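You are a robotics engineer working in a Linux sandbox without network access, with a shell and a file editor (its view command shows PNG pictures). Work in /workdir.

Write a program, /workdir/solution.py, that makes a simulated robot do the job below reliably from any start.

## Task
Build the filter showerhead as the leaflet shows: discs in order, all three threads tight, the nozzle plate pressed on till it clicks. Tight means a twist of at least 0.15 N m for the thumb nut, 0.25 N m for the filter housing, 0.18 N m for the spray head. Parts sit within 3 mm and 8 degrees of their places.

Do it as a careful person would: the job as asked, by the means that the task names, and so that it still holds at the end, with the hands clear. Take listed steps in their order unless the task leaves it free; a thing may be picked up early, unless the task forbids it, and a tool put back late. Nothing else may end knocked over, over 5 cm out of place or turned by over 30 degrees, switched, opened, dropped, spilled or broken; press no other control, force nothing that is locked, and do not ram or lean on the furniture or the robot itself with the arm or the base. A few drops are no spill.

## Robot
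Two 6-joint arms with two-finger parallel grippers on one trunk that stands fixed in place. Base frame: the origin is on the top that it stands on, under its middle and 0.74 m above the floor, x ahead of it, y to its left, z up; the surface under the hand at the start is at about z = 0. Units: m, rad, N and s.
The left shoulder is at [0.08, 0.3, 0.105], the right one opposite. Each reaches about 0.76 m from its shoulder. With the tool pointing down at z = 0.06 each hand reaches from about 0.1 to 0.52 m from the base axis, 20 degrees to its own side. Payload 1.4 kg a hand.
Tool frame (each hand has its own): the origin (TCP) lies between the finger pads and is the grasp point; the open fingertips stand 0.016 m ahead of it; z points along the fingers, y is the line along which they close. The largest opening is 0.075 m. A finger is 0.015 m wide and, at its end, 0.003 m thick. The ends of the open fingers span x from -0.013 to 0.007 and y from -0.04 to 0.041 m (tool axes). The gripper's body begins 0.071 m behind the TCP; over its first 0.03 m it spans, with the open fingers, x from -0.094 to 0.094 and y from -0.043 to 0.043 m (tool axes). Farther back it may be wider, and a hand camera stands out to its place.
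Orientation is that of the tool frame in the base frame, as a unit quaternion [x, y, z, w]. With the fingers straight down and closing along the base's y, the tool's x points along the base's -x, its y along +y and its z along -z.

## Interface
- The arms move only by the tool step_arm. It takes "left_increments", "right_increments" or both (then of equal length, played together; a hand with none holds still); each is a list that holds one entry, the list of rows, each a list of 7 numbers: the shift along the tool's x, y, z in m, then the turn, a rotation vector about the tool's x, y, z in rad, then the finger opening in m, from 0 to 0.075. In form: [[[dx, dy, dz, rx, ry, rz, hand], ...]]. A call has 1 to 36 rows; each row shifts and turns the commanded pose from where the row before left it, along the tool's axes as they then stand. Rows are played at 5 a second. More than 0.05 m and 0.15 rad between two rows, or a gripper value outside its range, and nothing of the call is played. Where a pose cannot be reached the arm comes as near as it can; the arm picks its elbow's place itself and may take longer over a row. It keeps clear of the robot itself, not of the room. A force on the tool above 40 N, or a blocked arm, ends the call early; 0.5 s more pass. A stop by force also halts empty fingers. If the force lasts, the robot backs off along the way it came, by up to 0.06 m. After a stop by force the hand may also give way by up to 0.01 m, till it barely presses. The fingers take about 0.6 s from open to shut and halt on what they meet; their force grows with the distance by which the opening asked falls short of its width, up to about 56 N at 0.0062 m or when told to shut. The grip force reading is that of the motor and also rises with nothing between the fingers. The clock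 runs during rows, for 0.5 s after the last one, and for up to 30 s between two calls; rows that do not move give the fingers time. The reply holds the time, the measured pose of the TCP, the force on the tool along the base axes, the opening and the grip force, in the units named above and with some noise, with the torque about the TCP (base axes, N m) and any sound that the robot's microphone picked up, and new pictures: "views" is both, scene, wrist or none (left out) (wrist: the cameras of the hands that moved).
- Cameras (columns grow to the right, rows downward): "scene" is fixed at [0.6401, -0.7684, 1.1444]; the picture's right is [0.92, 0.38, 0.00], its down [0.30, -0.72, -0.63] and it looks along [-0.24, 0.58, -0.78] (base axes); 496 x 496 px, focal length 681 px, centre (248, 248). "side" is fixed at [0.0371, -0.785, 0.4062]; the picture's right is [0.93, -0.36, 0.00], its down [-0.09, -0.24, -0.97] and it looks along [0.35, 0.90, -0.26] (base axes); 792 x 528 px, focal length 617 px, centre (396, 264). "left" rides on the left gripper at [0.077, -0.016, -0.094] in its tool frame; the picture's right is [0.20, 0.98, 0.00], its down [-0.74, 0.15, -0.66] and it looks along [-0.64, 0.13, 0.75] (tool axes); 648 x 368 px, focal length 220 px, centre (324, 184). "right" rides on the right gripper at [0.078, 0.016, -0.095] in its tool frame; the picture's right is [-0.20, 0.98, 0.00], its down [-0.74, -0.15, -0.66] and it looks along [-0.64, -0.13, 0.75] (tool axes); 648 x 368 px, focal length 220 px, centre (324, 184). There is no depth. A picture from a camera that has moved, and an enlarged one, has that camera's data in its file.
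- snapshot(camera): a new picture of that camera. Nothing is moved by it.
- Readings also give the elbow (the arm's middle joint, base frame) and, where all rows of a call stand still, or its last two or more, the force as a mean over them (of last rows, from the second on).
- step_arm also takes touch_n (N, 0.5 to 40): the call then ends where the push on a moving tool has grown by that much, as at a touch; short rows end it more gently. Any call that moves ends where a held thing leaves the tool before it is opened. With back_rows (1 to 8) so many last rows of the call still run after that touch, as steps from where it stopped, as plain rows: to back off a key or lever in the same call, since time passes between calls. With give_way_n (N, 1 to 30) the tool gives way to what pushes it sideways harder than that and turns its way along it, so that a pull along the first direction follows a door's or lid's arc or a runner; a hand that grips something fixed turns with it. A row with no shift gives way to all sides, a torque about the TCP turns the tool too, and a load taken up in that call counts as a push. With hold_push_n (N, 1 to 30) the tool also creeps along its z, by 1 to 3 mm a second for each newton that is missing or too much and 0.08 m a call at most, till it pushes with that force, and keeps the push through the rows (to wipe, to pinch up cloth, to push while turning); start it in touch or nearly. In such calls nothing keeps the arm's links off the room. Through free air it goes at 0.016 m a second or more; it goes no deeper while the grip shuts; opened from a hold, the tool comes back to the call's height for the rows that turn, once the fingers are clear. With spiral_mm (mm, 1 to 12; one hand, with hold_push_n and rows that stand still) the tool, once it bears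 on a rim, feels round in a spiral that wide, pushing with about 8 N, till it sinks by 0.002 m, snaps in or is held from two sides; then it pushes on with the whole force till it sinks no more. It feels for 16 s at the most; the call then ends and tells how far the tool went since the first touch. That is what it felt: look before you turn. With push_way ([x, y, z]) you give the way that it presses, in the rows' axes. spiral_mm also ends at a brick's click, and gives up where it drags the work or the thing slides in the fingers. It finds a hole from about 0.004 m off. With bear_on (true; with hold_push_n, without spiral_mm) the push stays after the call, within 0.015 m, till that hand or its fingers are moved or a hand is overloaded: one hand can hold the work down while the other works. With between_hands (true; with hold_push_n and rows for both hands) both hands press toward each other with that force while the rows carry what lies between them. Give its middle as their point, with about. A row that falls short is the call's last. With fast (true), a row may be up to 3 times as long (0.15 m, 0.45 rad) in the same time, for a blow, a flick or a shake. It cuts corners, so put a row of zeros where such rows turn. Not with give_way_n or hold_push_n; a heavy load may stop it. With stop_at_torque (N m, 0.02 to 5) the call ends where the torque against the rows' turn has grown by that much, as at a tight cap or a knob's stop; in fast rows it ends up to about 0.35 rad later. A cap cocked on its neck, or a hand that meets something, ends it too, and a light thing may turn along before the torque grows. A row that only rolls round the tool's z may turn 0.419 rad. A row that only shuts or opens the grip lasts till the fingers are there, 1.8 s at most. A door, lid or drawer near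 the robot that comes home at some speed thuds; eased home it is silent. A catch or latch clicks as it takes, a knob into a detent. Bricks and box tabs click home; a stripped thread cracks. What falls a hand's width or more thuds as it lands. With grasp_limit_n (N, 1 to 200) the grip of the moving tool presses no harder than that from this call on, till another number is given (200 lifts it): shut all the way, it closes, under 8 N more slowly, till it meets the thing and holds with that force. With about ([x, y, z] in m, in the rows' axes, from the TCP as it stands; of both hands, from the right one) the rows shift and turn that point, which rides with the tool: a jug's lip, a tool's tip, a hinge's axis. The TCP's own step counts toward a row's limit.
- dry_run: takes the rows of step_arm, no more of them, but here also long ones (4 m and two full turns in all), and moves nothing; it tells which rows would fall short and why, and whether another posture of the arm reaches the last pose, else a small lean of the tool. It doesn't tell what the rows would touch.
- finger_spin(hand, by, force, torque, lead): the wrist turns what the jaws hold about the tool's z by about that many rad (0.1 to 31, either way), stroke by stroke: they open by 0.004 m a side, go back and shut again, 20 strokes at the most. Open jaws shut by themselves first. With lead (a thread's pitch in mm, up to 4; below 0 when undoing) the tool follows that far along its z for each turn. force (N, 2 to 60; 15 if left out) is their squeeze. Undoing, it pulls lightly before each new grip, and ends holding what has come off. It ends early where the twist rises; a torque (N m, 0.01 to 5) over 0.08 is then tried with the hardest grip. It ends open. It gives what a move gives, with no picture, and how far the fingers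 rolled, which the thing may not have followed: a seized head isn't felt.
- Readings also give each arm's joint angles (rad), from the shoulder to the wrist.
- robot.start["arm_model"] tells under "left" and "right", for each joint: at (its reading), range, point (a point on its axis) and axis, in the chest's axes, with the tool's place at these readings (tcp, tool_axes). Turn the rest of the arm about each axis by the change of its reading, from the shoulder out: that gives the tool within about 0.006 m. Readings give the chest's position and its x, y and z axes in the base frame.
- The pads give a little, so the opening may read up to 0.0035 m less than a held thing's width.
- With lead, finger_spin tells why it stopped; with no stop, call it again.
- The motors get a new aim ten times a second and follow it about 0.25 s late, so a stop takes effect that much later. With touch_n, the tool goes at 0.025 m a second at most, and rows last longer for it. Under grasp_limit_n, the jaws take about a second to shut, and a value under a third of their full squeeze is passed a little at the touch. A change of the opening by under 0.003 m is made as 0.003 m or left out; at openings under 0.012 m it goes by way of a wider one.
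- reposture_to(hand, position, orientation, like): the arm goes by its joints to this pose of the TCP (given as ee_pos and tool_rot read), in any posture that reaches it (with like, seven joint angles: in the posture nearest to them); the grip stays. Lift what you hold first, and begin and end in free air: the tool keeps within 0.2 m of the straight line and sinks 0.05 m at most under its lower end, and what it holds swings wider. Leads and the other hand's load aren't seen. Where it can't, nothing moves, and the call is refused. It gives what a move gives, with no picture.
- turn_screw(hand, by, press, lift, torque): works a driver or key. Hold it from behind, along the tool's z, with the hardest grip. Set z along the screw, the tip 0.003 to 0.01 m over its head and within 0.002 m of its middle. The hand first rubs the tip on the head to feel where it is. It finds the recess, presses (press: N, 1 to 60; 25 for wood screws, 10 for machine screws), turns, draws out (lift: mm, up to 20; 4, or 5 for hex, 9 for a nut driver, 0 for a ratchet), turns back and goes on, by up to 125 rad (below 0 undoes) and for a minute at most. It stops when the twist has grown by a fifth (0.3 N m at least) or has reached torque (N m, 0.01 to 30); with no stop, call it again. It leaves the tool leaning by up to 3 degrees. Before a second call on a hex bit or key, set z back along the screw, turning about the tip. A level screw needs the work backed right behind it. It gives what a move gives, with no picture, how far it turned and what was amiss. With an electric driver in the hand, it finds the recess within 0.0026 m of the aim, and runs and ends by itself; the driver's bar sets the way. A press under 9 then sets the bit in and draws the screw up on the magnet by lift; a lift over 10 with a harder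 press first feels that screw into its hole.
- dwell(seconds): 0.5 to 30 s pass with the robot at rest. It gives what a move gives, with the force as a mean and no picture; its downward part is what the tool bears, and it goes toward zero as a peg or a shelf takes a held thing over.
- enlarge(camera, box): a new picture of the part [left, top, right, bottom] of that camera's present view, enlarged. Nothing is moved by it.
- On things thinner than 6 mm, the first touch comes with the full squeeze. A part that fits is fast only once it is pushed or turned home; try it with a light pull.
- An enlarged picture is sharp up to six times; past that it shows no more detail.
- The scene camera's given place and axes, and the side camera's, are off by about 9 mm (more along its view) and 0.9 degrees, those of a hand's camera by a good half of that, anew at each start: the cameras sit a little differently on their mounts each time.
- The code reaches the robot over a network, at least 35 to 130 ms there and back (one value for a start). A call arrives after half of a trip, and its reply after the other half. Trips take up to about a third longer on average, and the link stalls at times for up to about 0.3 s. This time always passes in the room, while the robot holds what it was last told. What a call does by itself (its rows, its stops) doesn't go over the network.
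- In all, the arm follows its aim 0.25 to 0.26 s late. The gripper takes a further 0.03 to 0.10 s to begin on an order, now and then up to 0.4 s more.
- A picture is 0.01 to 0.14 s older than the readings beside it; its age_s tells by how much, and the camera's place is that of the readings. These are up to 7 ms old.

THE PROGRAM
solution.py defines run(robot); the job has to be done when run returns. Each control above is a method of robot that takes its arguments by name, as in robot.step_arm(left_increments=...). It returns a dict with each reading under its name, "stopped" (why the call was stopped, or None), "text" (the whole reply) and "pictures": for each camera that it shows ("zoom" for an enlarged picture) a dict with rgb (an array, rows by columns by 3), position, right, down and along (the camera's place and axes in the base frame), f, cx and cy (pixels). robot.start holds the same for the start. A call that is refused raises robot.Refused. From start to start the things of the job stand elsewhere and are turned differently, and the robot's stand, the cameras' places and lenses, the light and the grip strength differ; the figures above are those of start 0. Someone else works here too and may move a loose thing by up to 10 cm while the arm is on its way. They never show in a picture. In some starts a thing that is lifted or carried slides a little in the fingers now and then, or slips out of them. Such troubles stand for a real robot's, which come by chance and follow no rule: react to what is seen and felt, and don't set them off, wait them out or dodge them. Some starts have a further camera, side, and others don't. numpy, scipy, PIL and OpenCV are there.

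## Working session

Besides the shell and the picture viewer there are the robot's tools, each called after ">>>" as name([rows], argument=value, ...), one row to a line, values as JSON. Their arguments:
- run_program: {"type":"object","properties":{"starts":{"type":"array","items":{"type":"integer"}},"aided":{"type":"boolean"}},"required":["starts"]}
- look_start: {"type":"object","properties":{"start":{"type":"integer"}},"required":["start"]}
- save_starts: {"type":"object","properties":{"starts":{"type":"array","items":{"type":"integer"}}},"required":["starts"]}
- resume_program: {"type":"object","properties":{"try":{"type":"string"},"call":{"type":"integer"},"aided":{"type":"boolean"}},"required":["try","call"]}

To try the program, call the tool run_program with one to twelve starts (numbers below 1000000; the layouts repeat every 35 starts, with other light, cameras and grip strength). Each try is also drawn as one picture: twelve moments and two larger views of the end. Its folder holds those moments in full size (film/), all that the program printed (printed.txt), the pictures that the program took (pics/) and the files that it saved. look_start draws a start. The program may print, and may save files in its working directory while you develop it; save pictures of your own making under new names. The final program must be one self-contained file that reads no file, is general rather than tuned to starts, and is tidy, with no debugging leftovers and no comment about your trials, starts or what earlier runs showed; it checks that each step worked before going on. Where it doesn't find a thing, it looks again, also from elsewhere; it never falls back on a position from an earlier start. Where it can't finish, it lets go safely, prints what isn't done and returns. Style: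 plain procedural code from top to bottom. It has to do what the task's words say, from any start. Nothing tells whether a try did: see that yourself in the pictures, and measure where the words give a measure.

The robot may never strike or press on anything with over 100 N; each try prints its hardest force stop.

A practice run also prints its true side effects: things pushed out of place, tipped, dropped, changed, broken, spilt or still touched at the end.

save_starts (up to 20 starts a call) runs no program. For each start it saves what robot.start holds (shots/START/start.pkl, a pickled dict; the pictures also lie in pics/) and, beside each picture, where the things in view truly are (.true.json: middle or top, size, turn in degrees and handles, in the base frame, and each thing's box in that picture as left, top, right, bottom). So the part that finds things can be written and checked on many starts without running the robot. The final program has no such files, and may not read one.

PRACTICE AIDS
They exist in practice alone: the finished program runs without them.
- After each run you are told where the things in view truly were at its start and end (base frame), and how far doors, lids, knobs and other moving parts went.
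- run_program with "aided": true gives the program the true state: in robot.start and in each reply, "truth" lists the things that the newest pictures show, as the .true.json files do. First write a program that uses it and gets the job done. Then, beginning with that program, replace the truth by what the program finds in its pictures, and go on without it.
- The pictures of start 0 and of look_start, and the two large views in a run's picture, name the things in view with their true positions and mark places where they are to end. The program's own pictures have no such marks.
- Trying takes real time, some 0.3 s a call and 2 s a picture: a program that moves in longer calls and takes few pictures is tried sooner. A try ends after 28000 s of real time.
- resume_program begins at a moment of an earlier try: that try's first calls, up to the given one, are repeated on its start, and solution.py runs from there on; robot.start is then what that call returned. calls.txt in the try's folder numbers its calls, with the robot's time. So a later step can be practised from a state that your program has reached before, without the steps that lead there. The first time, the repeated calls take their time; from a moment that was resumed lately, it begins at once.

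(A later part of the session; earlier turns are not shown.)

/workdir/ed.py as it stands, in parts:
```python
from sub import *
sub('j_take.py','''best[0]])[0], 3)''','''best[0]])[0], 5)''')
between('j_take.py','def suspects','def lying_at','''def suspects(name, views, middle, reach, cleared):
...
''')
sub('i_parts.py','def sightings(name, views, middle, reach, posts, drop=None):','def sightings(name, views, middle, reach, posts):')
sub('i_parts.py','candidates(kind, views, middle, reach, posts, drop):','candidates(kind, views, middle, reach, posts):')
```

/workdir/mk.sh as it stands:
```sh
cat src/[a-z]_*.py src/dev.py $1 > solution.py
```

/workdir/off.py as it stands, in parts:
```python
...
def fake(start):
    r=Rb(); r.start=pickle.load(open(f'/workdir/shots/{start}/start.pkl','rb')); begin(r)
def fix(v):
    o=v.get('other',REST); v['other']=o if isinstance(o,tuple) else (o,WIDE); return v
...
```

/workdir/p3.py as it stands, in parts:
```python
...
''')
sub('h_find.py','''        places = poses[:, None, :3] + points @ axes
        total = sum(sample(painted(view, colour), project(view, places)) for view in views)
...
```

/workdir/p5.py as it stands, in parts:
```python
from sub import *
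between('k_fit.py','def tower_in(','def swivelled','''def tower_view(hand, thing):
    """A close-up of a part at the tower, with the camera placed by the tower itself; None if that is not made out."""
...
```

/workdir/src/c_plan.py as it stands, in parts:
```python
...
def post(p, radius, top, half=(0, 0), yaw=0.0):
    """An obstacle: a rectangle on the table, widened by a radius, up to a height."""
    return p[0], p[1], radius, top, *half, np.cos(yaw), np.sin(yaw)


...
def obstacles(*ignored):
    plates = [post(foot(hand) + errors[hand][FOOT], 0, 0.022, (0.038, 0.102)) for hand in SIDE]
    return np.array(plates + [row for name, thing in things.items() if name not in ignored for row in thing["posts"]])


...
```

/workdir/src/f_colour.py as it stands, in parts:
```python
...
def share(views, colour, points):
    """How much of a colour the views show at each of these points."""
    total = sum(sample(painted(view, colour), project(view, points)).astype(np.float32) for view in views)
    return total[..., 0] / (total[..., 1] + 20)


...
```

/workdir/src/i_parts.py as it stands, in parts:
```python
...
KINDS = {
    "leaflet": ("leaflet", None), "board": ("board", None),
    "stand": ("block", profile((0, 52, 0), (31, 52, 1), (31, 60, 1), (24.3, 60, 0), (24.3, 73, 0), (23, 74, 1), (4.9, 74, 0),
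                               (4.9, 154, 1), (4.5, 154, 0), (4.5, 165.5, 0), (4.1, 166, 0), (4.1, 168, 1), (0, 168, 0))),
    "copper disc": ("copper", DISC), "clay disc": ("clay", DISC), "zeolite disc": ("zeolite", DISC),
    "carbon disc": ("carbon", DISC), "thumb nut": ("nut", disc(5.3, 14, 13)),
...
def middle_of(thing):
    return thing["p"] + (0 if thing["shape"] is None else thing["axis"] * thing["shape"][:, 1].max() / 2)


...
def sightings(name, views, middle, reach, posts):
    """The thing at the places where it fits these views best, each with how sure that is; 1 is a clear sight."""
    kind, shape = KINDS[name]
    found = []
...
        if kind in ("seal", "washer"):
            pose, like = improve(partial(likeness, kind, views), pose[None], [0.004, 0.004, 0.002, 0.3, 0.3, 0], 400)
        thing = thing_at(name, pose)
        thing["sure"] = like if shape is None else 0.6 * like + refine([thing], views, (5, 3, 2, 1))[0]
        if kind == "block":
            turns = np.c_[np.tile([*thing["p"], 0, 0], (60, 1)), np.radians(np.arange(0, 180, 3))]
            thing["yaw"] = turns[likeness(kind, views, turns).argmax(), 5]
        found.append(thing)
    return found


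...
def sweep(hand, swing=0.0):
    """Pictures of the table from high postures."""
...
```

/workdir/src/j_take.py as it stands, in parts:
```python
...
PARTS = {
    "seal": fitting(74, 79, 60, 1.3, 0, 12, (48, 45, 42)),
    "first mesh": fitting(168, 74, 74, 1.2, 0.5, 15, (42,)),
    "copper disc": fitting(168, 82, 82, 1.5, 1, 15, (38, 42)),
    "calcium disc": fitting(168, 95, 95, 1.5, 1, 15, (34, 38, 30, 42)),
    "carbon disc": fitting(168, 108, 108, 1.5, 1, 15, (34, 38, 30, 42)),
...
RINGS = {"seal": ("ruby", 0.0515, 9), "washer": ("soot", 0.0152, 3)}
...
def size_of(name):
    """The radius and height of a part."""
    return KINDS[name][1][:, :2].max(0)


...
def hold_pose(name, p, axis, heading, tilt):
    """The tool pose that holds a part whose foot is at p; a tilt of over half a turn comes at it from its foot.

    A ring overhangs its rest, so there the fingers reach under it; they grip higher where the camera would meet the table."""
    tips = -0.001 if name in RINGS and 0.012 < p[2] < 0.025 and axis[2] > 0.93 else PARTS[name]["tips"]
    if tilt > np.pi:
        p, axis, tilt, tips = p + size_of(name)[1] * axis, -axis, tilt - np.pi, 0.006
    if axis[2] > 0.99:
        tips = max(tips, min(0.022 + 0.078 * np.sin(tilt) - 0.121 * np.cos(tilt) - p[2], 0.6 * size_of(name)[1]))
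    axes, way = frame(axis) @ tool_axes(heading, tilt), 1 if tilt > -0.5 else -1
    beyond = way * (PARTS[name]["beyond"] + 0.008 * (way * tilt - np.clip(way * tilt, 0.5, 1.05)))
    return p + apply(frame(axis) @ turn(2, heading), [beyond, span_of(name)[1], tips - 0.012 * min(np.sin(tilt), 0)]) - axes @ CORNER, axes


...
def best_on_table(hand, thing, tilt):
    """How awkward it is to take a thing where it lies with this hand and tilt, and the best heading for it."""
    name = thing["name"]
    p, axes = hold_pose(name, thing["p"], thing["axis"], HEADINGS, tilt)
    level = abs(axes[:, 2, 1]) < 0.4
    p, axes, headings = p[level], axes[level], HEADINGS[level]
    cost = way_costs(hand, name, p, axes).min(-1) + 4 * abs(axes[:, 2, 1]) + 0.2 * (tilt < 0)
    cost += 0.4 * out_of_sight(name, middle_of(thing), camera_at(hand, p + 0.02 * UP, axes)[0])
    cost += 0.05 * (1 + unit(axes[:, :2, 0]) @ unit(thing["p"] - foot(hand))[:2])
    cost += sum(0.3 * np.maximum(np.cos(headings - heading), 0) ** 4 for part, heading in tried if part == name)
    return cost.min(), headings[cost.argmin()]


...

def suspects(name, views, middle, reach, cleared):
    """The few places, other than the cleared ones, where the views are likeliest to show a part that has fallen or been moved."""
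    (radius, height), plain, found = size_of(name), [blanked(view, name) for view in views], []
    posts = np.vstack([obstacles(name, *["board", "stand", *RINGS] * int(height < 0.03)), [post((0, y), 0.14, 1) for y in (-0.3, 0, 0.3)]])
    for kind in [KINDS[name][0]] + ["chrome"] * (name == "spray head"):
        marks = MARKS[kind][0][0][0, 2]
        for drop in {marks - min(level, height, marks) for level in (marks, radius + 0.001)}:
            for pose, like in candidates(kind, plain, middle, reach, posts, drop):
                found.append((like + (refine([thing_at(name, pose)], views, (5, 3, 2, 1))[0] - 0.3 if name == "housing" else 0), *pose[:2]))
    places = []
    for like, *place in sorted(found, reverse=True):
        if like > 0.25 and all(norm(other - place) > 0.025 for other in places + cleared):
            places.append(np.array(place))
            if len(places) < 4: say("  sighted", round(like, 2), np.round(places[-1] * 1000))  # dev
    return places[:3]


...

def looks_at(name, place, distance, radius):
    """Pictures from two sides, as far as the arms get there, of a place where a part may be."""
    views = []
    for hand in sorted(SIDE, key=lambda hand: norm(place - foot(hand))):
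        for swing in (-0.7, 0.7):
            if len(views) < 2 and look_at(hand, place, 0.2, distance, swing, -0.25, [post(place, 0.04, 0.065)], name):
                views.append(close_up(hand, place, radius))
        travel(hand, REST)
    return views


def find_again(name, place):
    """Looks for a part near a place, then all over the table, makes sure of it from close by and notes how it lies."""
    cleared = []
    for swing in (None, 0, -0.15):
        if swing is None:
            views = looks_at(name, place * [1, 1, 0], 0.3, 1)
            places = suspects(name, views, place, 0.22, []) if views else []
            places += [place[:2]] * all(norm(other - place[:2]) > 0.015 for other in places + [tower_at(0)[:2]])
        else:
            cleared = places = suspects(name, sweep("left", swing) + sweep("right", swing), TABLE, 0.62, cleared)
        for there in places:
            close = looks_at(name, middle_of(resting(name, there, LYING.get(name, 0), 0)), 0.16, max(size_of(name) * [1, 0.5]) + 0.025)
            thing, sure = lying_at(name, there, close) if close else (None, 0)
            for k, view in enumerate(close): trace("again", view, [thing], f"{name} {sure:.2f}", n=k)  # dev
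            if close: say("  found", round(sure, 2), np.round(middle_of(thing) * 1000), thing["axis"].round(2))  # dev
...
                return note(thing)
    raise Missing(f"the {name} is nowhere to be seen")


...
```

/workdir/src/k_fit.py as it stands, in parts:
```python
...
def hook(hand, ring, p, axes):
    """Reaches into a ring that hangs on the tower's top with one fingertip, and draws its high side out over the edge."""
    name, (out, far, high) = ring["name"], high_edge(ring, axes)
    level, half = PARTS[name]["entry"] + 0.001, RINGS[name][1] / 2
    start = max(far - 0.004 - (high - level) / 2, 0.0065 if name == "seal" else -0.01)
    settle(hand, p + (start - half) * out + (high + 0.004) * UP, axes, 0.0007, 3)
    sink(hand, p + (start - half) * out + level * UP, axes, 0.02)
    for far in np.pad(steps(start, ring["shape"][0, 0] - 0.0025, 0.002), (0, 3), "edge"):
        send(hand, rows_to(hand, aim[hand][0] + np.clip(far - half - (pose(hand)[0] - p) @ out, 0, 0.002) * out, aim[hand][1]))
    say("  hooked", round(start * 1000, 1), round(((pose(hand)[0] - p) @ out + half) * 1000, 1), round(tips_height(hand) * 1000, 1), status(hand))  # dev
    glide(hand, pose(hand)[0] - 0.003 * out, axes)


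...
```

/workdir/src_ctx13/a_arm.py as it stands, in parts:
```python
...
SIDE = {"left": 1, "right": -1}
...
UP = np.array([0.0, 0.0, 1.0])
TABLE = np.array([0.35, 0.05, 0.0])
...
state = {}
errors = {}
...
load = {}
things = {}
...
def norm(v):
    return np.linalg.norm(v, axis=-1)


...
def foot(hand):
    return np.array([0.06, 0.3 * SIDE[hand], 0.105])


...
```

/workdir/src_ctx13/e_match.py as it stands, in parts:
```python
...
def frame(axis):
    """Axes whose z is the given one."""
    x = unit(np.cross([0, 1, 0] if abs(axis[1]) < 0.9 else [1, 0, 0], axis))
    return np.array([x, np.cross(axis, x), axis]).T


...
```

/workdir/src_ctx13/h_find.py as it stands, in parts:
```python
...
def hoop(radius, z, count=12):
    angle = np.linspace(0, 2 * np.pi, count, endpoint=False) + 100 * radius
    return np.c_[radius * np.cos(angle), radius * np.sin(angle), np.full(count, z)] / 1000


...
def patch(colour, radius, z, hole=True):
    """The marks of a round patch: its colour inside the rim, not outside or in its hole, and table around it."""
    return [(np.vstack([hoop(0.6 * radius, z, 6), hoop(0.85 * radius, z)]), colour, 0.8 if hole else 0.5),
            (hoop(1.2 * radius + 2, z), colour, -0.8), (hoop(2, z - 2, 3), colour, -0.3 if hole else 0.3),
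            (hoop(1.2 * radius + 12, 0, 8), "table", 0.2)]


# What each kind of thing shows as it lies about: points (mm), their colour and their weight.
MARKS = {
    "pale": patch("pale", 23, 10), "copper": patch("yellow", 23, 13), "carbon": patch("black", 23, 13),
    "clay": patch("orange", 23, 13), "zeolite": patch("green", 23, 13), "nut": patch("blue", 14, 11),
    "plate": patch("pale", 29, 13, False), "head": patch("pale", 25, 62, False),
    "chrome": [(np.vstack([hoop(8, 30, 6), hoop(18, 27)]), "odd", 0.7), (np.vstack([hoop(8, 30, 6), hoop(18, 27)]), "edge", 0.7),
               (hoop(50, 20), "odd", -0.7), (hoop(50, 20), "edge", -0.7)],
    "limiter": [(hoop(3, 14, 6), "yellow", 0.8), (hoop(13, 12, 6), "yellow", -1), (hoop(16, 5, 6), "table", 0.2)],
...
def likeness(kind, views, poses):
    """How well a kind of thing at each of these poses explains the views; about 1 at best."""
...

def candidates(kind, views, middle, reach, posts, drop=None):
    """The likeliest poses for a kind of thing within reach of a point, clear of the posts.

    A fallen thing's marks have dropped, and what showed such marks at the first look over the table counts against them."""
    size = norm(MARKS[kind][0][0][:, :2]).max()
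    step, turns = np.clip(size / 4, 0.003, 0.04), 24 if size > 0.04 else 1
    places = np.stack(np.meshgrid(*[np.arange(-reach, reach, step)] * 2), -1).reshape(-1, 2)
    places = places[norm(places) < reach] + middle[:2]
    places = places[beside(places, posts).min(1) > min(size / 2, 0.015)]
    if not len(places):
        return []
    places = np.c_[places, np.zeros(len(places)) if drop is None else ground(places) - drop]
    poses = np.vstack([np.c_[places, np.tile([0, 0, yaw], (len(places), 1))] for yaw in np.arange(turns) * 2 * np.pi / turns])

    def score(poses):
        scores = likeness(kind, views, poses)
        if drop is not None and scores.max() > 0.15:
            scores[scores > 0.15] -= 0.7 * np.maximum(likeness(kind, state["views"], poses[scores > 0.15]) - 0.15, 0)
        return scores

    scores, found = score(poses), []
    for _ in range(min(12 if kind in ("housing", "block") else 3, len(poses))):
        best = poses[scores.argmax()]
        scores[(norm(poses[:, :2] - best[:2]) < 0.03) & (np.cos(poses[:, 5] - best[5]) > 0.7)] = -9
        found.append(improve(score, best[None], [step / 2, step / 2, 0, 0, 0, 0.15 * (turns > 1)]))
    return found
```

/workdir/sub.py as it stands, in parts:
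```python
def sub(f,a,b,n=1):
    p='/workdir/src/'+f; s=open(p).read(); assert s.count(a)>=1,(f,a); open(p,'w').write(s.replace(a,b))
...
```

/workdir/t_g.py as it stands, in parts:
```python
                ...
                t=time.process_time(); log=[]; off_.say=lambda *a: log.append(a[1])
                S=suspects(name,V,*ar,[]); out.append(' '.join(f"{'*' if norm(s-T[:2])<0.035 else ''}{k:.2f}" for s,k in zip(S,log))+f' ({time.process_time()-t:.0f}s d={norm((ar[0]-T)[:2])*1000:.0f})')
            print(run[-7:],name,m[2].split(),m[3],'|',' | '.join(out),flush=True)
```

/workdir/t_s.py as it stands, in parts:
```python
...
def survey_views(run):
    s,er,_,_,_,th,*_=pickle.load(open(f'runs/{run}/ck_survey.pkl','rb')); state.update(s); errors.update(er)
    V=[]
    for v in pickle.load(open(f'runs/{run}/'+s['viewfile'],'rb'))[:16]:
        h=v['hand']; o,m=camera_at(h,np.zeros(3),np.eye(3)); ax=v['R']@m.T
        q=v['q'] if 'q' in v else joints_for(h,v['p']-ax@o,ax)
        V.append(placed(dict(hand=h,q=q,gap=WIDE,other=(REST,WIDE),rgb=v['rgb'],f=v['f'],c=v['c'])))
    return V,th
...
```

```bash
cd /workdir; python3 - <<'EOF'
from sub import *
sub('h_find.py','''# What each kind of thing shows''','''def rim(radius, z):
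    """The marks of a pale round thing where bright light makes the table pale too."""
    return [(hoop(radius, z, 16), "edge", 0.7), (hoop(1.2 * radius + 8, z), "edge", -0.9), (hoop(0.6 * radius, z, 6), "pale", 0.3)]


# What each kind of thing shows''')
sub('h_find.py','''"head": patch("pale", 25, 62, False),
''','''"head": patch("pale", 25, 62, False),
    "pale rim": rim(23, 8), "plate rim": rim(29, 8), "head rim": rim(27, 57),
''')
sub('i_parts.py','''    for pose, like in candidates(kind, views, middle, reach, posts):
''','''    for pose, like in [each for marks in (kind, f"{kind} rim") if marks in MARKS for each in candidates(marks, views, middle, reach, posts)]:
''')
sub('j_take.py','''[post((0, y), 0.14, 1) for y in (-0.3, 0, 0.3)]])
    for kind in [KINDS[name][0]] + ["chrome"] * (name == "spray head"):
''','''[post(foot(hand) * [0.3, 1, 1], 0.12, 1) for hand in SIDE]])
    for kind in [kind for kind in MARKS if kind.startswith(KINDS[name][0])] + ["chrome"] * (name == "spray head"):
''')
sub('c_plan.py','''for hand in SIDE]
    return np.array(plates +''','''for hand in SIDE] + [post((0, 0), 0.055, 0.06)]
    return np.array(plates +''')
EOF
grep -n "def obstacles" -A3 src/c_plan.py; (timeout 570 python3 t_s.py $(cat A.lst) > a.txt 2>&1 & timeout 570 python3 t_s.py 079/25 $(cat B.lst) > b.txt 2>&1; wait); cat a.txt b.txt | awk 'NF>2'; tail -n1 a.txt b.txt
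```

```text
45:def obstacles(*ignored):
46-    plates = [post(foot(hand) + errors[hand][FOOT], 0, 0.022, (0.038, 0.102)) for hand in SIDE] + [post((0, 0), 0.055, 0.06)]
47-    return np.array(plates + [row for name, thing in things.items() if name not in ignored for row in thing["posts"]])
48-
45/2 24s  calciu 0.86/0.57
49/5 24s  copper 1.10/0.85 first  1.09/1.20 second 0.93/1.20 calciu 0.00/1.02
69/17 24s  spray  0.84/0.56
79/25 24s  copper 0.81/0.67 spray  0.80/0.55
72/59 24s  carbon 0.65/0.36
78/16 24s  calciu 0.81/0.53
78/17 24s  spray  0.87/0.59
79/25 22s  copper 0.81/0.67 spray  0.80/0.55
==> a.txt <==
72/48 22s 

==> b.txt <==
79/26 22s 
```

```bash
cd /workdir; cat > t_l.py <<'EOF'
from off import *
fake(0)
R={}
for f in sorted(glob.glob('runs/07[1-9]_*/views/*_00_again.pkl')):
    V=[fix(pickle.load(open(g,'rb'))) for g in sorted(glob.glob(f.replace('_00_','_0?_')))]
    o=V[0]['objs'][0]; s=float(V[0]['text'].split()[-1])
    if o['name']!='washer' or s<0.3: continue
    st=pickle.load(open(f.split('/views')[0]+'/ck_survey.pkl','rb'))[0]
    for h in SIDE: state['cast',h]=st['cast',h]
    pts=middle_of(o)+hoop(8.7,0,24)@frame(o['axis']).T
    print(f[5:17],f'{s:.2f}',*[f'{share(V,c,pts[None]).mean():.2f}' for c in ('black','soot','odd')],end=' | ')
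EOF
python3 t_l.py
```

```text
071_start10/ 0.80 0.93 0.85 0.95 | 071_start14/ 0.30 0.01 0.00 0.39 | 071_start14/ 0.47 0.03 0.00 0.94 | 071_start15/ 0.33 0.02 0.10 0.83 | 071_start9/v 0.66 0.94 0.92 0.95 | 072_start43/ 0.69 0.89 0.60 0.95 | 078_start16/ 0.75 0.84 0.37 0.93 | 078_start16/ 0.40 0.01 0.00 0.52 | 078_start16/ 0.35 0.01 0.00 0.68 | 078_start17/ 0.77 0.92 0.92 0.95 | 079_start19/ 0.76 0.91 0.94 0.95 | 079_start21/ 0.82 0.88 0.18 0.95 | 079_start23/ 0.67 0.91 0.87 0.95 | 079_start23/ 0.69 0.90 0.91 0.95 | 079_start23/ 0.36 0.04 0.00 0.73 | 079_start23/ 0.69 0.92 0.91 0.95 | 079_start23/ 0.66 0.90 0.90 0.95 | 079_start23/ 0.81 0.46 0.34 0.52 | 079_start23/ 0.31 0.03 0.00 0.73 | 079_start26/ 0.41 0.05 0.04 0.95 | 079_start26/ 0.52 0.62 0.60 0.87 | 
```

```bash
cd /workdir; cat > t_l.py <<'EOF'
from off import *
fake(0)
R={}
for f in sorted(glob.glob('runs/0[67][1-9]_*/views/*_00_again.pkl'))+sorted(glob.glob('runs/07[2-9]_*/views/*_look.pkl'))[::2]:
    V=[fix(pickle.load(open(g,'rb'))) for g in sorted(glob.glob(f.replace('_00_','_0?_')))]
    o=V[0]['objs'][0]; n=o['name']; s=float(V[0]['text'][len(n):].split()[0])
    if n in ('housing','spray head') or s<0.5 or not os.path.exists(f.split('/views')[0]+'/ck_survey.pkl'): continue
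    st=pickle.load(open(f.split('/views')[0]+'/ck_survey.pkl','rb'))[0]
    for h in SIDE: state['cast',h]=st['cast',h]
    errors.update(V[0]['errors'])
    pts=middle_of(o)+hoop(500*(o['shape'][0,0]+size_of(n)[0]),0,24)@frame(o['axis']).T
    R.setdefault(n,[]).append(share(V,'black' if n=='washer' else MARKS[KINDS[n][0]][0][1],pts[None]).mean())
for n,x in R.items(): print(n,len(x),np.sort(x)[:5].round(2))
EOF
python3 t_l.py
```

```text
flow limiter 104 [0.   0.37 0.49 0.51 0.51]
thumb nut 25 [0.24 0.27 0.41 0.45 0.59]
washer 46 [0.07 0.46 0.61 0.62 0.65]
nozzle plate 19 [0.29 0.62 0.66 0.66 0.69]
copper disc 30 [0.46 0.51 0.54 0.55 0.55]
seal 28 [0.37 0.38 0.4  0.47 0.48]
first mesh 29 [0.54 0.6  0.63 0.67 0.67]
carbon disc 24 [0.58 0.69 0.72 0.73 0.74]
second mesh 26 [0.41 0.63 0.69 0.69 0.71]
calcium disc 23 [0.55 0.58 0.58 0.61 0.62]
clay disc 21 [0.24 0.26 0.27 0.31 0.32]
zeolite disc 22 [0.34 0.41 0.42 0.44 0.45]
```

```bash
cd /workdir; cat > ed.py <<'EOF'
from sub import *
sub('j_take.py','''def looks_at(''','''def plausible(thing, views):
    """Whether a part that seems to lie there is no other known part, and shows its colour if it has one."""
    name, middle = thing["name"], middle_of(thing)
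    body = middle + hoop(500 * (thing["shape"][0, 0] + size_of(name)[0]), 0, 24) @ frame(thing["axis"]).T
    colour = {"washer": "black", "housing": None, "spray head": None}.get(name, MARKS[KINDS[name][0]][0][1])
    return all(norm(middle_of(things[other]) - middle) > 0.012 for other in PARTS if other not in (name, *RINGS)) and (
        not colour or share(views, colour, body[None]).mean() > 0.15)


def looks_at(''')
sub('j_take.py','''            if sure > (0.27 if name == "housing" else 0.42):''','''            if sure > (0.27 if name == "housing" else 0.4) and plausible(thing, close):''')
# novelty as a parameter
sub('h_find.py','def candidates(kind, views, middle, reach, posts, drop=None):','def candidates(kind, views, middle, reach, posts, drop=None, earlier=()):')
sub('h_find.py','what showed such marks at the first look over the table counts against them','what showed such marks in earlier views counts against them')
sub('h_find.py','if drop is not None and scores.max() > 0.15:','if earlier and scores.max() > 0.15:')
sub('h_find.py','likeness(kind, state["views"], poses[scores > 0.15])','likeness(kind, earlier, poses[scores > 0.15])')
sub('j_take.py','def suspects(name, views, middle, reach, cleared):','def suspects(name, views, middle, reach, earlier, cleared):')
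sub('j_take.py','candidates(kind, plain, middle, reach, posts, drop):','candidates(kind, plain, middle, reach, posts, drop, earlier):')
sub('j_take.py','''    for swing in (None, 0, -0.15):
''','''    for swing, earlier in ((None, state["views"]), (0, state["views"]), (-0.15, state["views"]), (0.1, [])):
''')
sub('j_take.py','suspects(name, views, place, 0.22, [])','suspects(name, views, place, 0.22, earlier, [])')
sub('j_take.py','''            cleared = places = suspects(name, sweep("left", swing) + sweep("right", swing), TABLE, 0.62, cleared)
''','''            places = suspects(name, sweep("left", swing) + sweep("right", swing), TABLE, 0.62, earlier, cleared)
            cleared += places
''')
# washer on its post
sub('j_take.py','''A ring overhangs its rest, so there the fingers reach under it''','''The seal overhangs its rails, so there the fingers reach under it''')
sub('j_take.py','''tips = -0.001 if name in RINGS and 0.012''','''tips = -0.001 if name == "seal" and 0.012''')
sub('j_take.py','''    """How awkward it is to take a thing where it lies with this hand and tilt, and the best heading for it."""''','''    """How awkward it is to take a thing where it lies with this hand and tilt, and the best heading for it.

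    The washer is squeezed across the flats of its square post, so that the fingertips do not catch the corners."""''')
sub('j_take.py','''    return cost.min(), headings[cost.argmin()]
''','''    if name == "washer" and thing["p"][2] > 0.014 and thing["axis"][2] > 0.93:
        cost += 1.5 * np.sin(2 * (headings - things["board"]["yaw"])) ** 2
    return cost.min(), headings[cost.argmin()]
''')
sub('k_fit.py','''(high + 0.004) * UP, axes, 0.0007, 3)''','''(high + 0.009) * UP, axes, 0.0007, 3)''')
EOF
python3 ed.py; sed -i 's/S=suspects(name,V,\*ar,\[\])/S=suspects(name,V,*ar,state["views"],[])/' t_g.py; python3 t_g.py 077_start46 078_start22 079_start19 079_start21 079_start26;  timeout 500 python3 feas.py 1 0 1 2 3 4 7 9 10 11 13 15 16 19 21 23 26 27 28 31 32 34 | grep -o "^[0-9]* \|washe:[^ ]*" | tr '\n' ' '; sed -n '/checkpoint flow/,/checkpoint washer/p' runs/079_start15/log.txt | head -9 | cut -c1-200;  sed -n '/1303/,$p' runs/079_start23/log.txt | grep -v "sighted\|found" | head -50 | cut -c1-100
```

```text
start46 spray head ['514', '7', '31'] 0 | *0.72 0.60 0.50 (3s d=11) | *0.66 0.59 0.45 (9s d=170)
start22 spray head ['158', '-340', '24'] 73 | 0.51 0.50 0.44 (2s d=308) | *0.77 0.54 0.46 (8s d=435)
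start19 washer ['381', '-308', '8'] 33 | *0.60 (2s d=48)
start21 washer ['311', '-274', '3'] 0 | *0.91 (2s d=55)
start26 washer ['144', '-32', '11'] 0 | *0.75 0.39 (2s d=17)
0  1  2  3  4  7  9  10  11  13  15  16  19  21  23  26  27  28  31  32  34  == checkpoint flow limiter call 906 t 1528.8 cpu 115 MB 501 wall 11716
washer None inf shift (np.float64(0.05935787813317598), 'right')
  take [ 44. -48.] [ 349. -175.   17.] [ 0.05 -0.05  1.  ]
  look 910 washer 0.76 [ 1.8 -1.6 -0.7] [-0.01 -0.08  1.  ]
  look 914 washer 0.80 [-0.2  1.8  0.4] [ 0.   -0.09  1.  ]
  at [0.5 0.5 0.2]
STOP 921 stopped in row 1 (right hand): the force on the tool passed its limit at 40 N (the readings are from after the stop); the commanded pose is now the me
  grip n924 F [-0.4  0.3 -0.4] w 0.0204 g 6.1
washer left 0.01 shift (inf,)
  grip n1303 F [0.1 0.5 1.4] w 0.0135 g 2.8
  tower 1309 left 0.32 [  0.1  -2.2 212.1] [-7.6  8.2] [-1.1  2.4 -0.4]
  tower 1310 right 0.24 [  2.4  -1.2 213.8] [-0.  -0.9] [-4.  -0.7 -0.1]
  off [ 0.1 -2.2 -0.9] [-7.6  8.2]
  tower 1313 left 0.30 [ -1.4  -1.1 213.4] [-7.7  9. ] [-0.1  3.2 -0.4]
  tower 1314 right 0.14 [ -1.2  -1.8 211. ] [-5.7  9.7] [-4.1 -0.7 -0.1]
  off [-1.4 -1.1  0.4] [-7.7  9. ]
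  sunk [ -0.1   0.3 206.2] n1318 F [ 0.  -0.3  0.2] w 0.0135 g 2.9
  TEXT 1320 heard: thud
  TEXT 1321 heard: thud
  ring 1327 0.00
  ring 1335 0.02
  ring 1341 0.03
  ring 1346 0.00
  ring 1349 0.00
washer None inf shift (inf, None)
TROUBLE neither hand can take the washer
  TRUE washer [577 300   3] tilt 180 yaw -154.0 size [0.021, 0.02, 0.005]
washer left 0.96 shift (np.float64(1.2127728945292797), 'left')
  take [46.  0.] [576. 316.   3.] [-0.03  0.03  1.  ]
  look 1413 washer 0.42 [-8.7 -9.  -1.4] [0.05 0.01 1.  ]
washer left 0.72 shift (np.float64(0.8085676467908619), 'left')
  take [46.  0.] [573. 307.   0.] [-0.01  0.    1.  ]
  look 1427 washer 0.74 [-2.8 -1.9 -4.6] [-0.  0.  1.]
  look 1431 washer 0.81 [-0.2  0.5  0.7] [0.01 0.01 1.  ]
  at [-2.8 -0.1  0.2]
  grip n1436 F [-1.8  0.2  0.9] w 0.0111 g 5.4
  tower 1441 left 0.40 [  1.7  -2.7 211.5] [-0.7  1. ] [-1.5  1.9  0.1]
  tower 1442 right 0.27 [  2.4  -3.4 210.9] [1.5 0.6] [-4.6 -1.1 -0.1]
  off [ 2.5 -3.2 -1.7] [0.7 0.1]
  tower 1447 left 0.38 [ -0.3  -2.4 211.9] [ 9.8 -2.2] [-1.8  2.4  0.1]
  tower 1448 right 0.25 [ -0.7  -2.8 208.6] [6.6 0.7] [-4.6 -1.1 -0.1]
  off [-0.2 -2.5 -2.1] [6.3 0.2]
  tower 1451 left 0.34 [ -0.6  -2.7 214. ] [9.9 0.5] [0.  4.  0.2]
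  tower 1452 right 0.23 [  0.2  -0.4 210.8] [3.7 3.7] [-4.6 -1.  -0.1]
  off [-0.6 -2.7  1. ] [9.9 0.5]
  tower 1457 left 0.40 [ -0.3  -0.6 211.5] [8.7 2.5] [-0.9  3.2  0.1]
  tower 1458 right 0.20 [ -0.1  -0.5 212.7] [4.7 3. ] [-4.6 -1.1 -0.1]
  off [-0.3 -0.6 -1.5] [8.7 2.5]
  sunk [ -0.1   0.5 205.3] n1461 F [ 0.9 -0.8  0.9] w 0.0111 g 5.0
  ring 1470 0.26
  ring 1478 0.19
  ring 1485 0.28
  TRUE washer [411 -32 191] tilt 90 yaw 132.0 size [0.021, 0.02, 0.005]
  ring 1490 0.00
  ring 1493 0.00
== checkpoint stopped call 1572 t 2574.2 cpu 237 MB 530 wall 12527
```

```bash
cd /workdir && sh mk.sh && wc -l src/*.py solution.py
```

```text
   196 src/a_arm.py
   118 src/b_move.py
   133 src/c_plan.py
    63 src/d_see.py
    55 src/dev.py
   139 src/e_match.py
   107 src/f_colour.py
   122 src/g_calib.py
   113 src/h_find.py
   202 src/i_parts.py
   404 src/j_take.py
   345 src/k_fit.py
   110 src/l_run.py
  2107 solution.py
  4214 total
```

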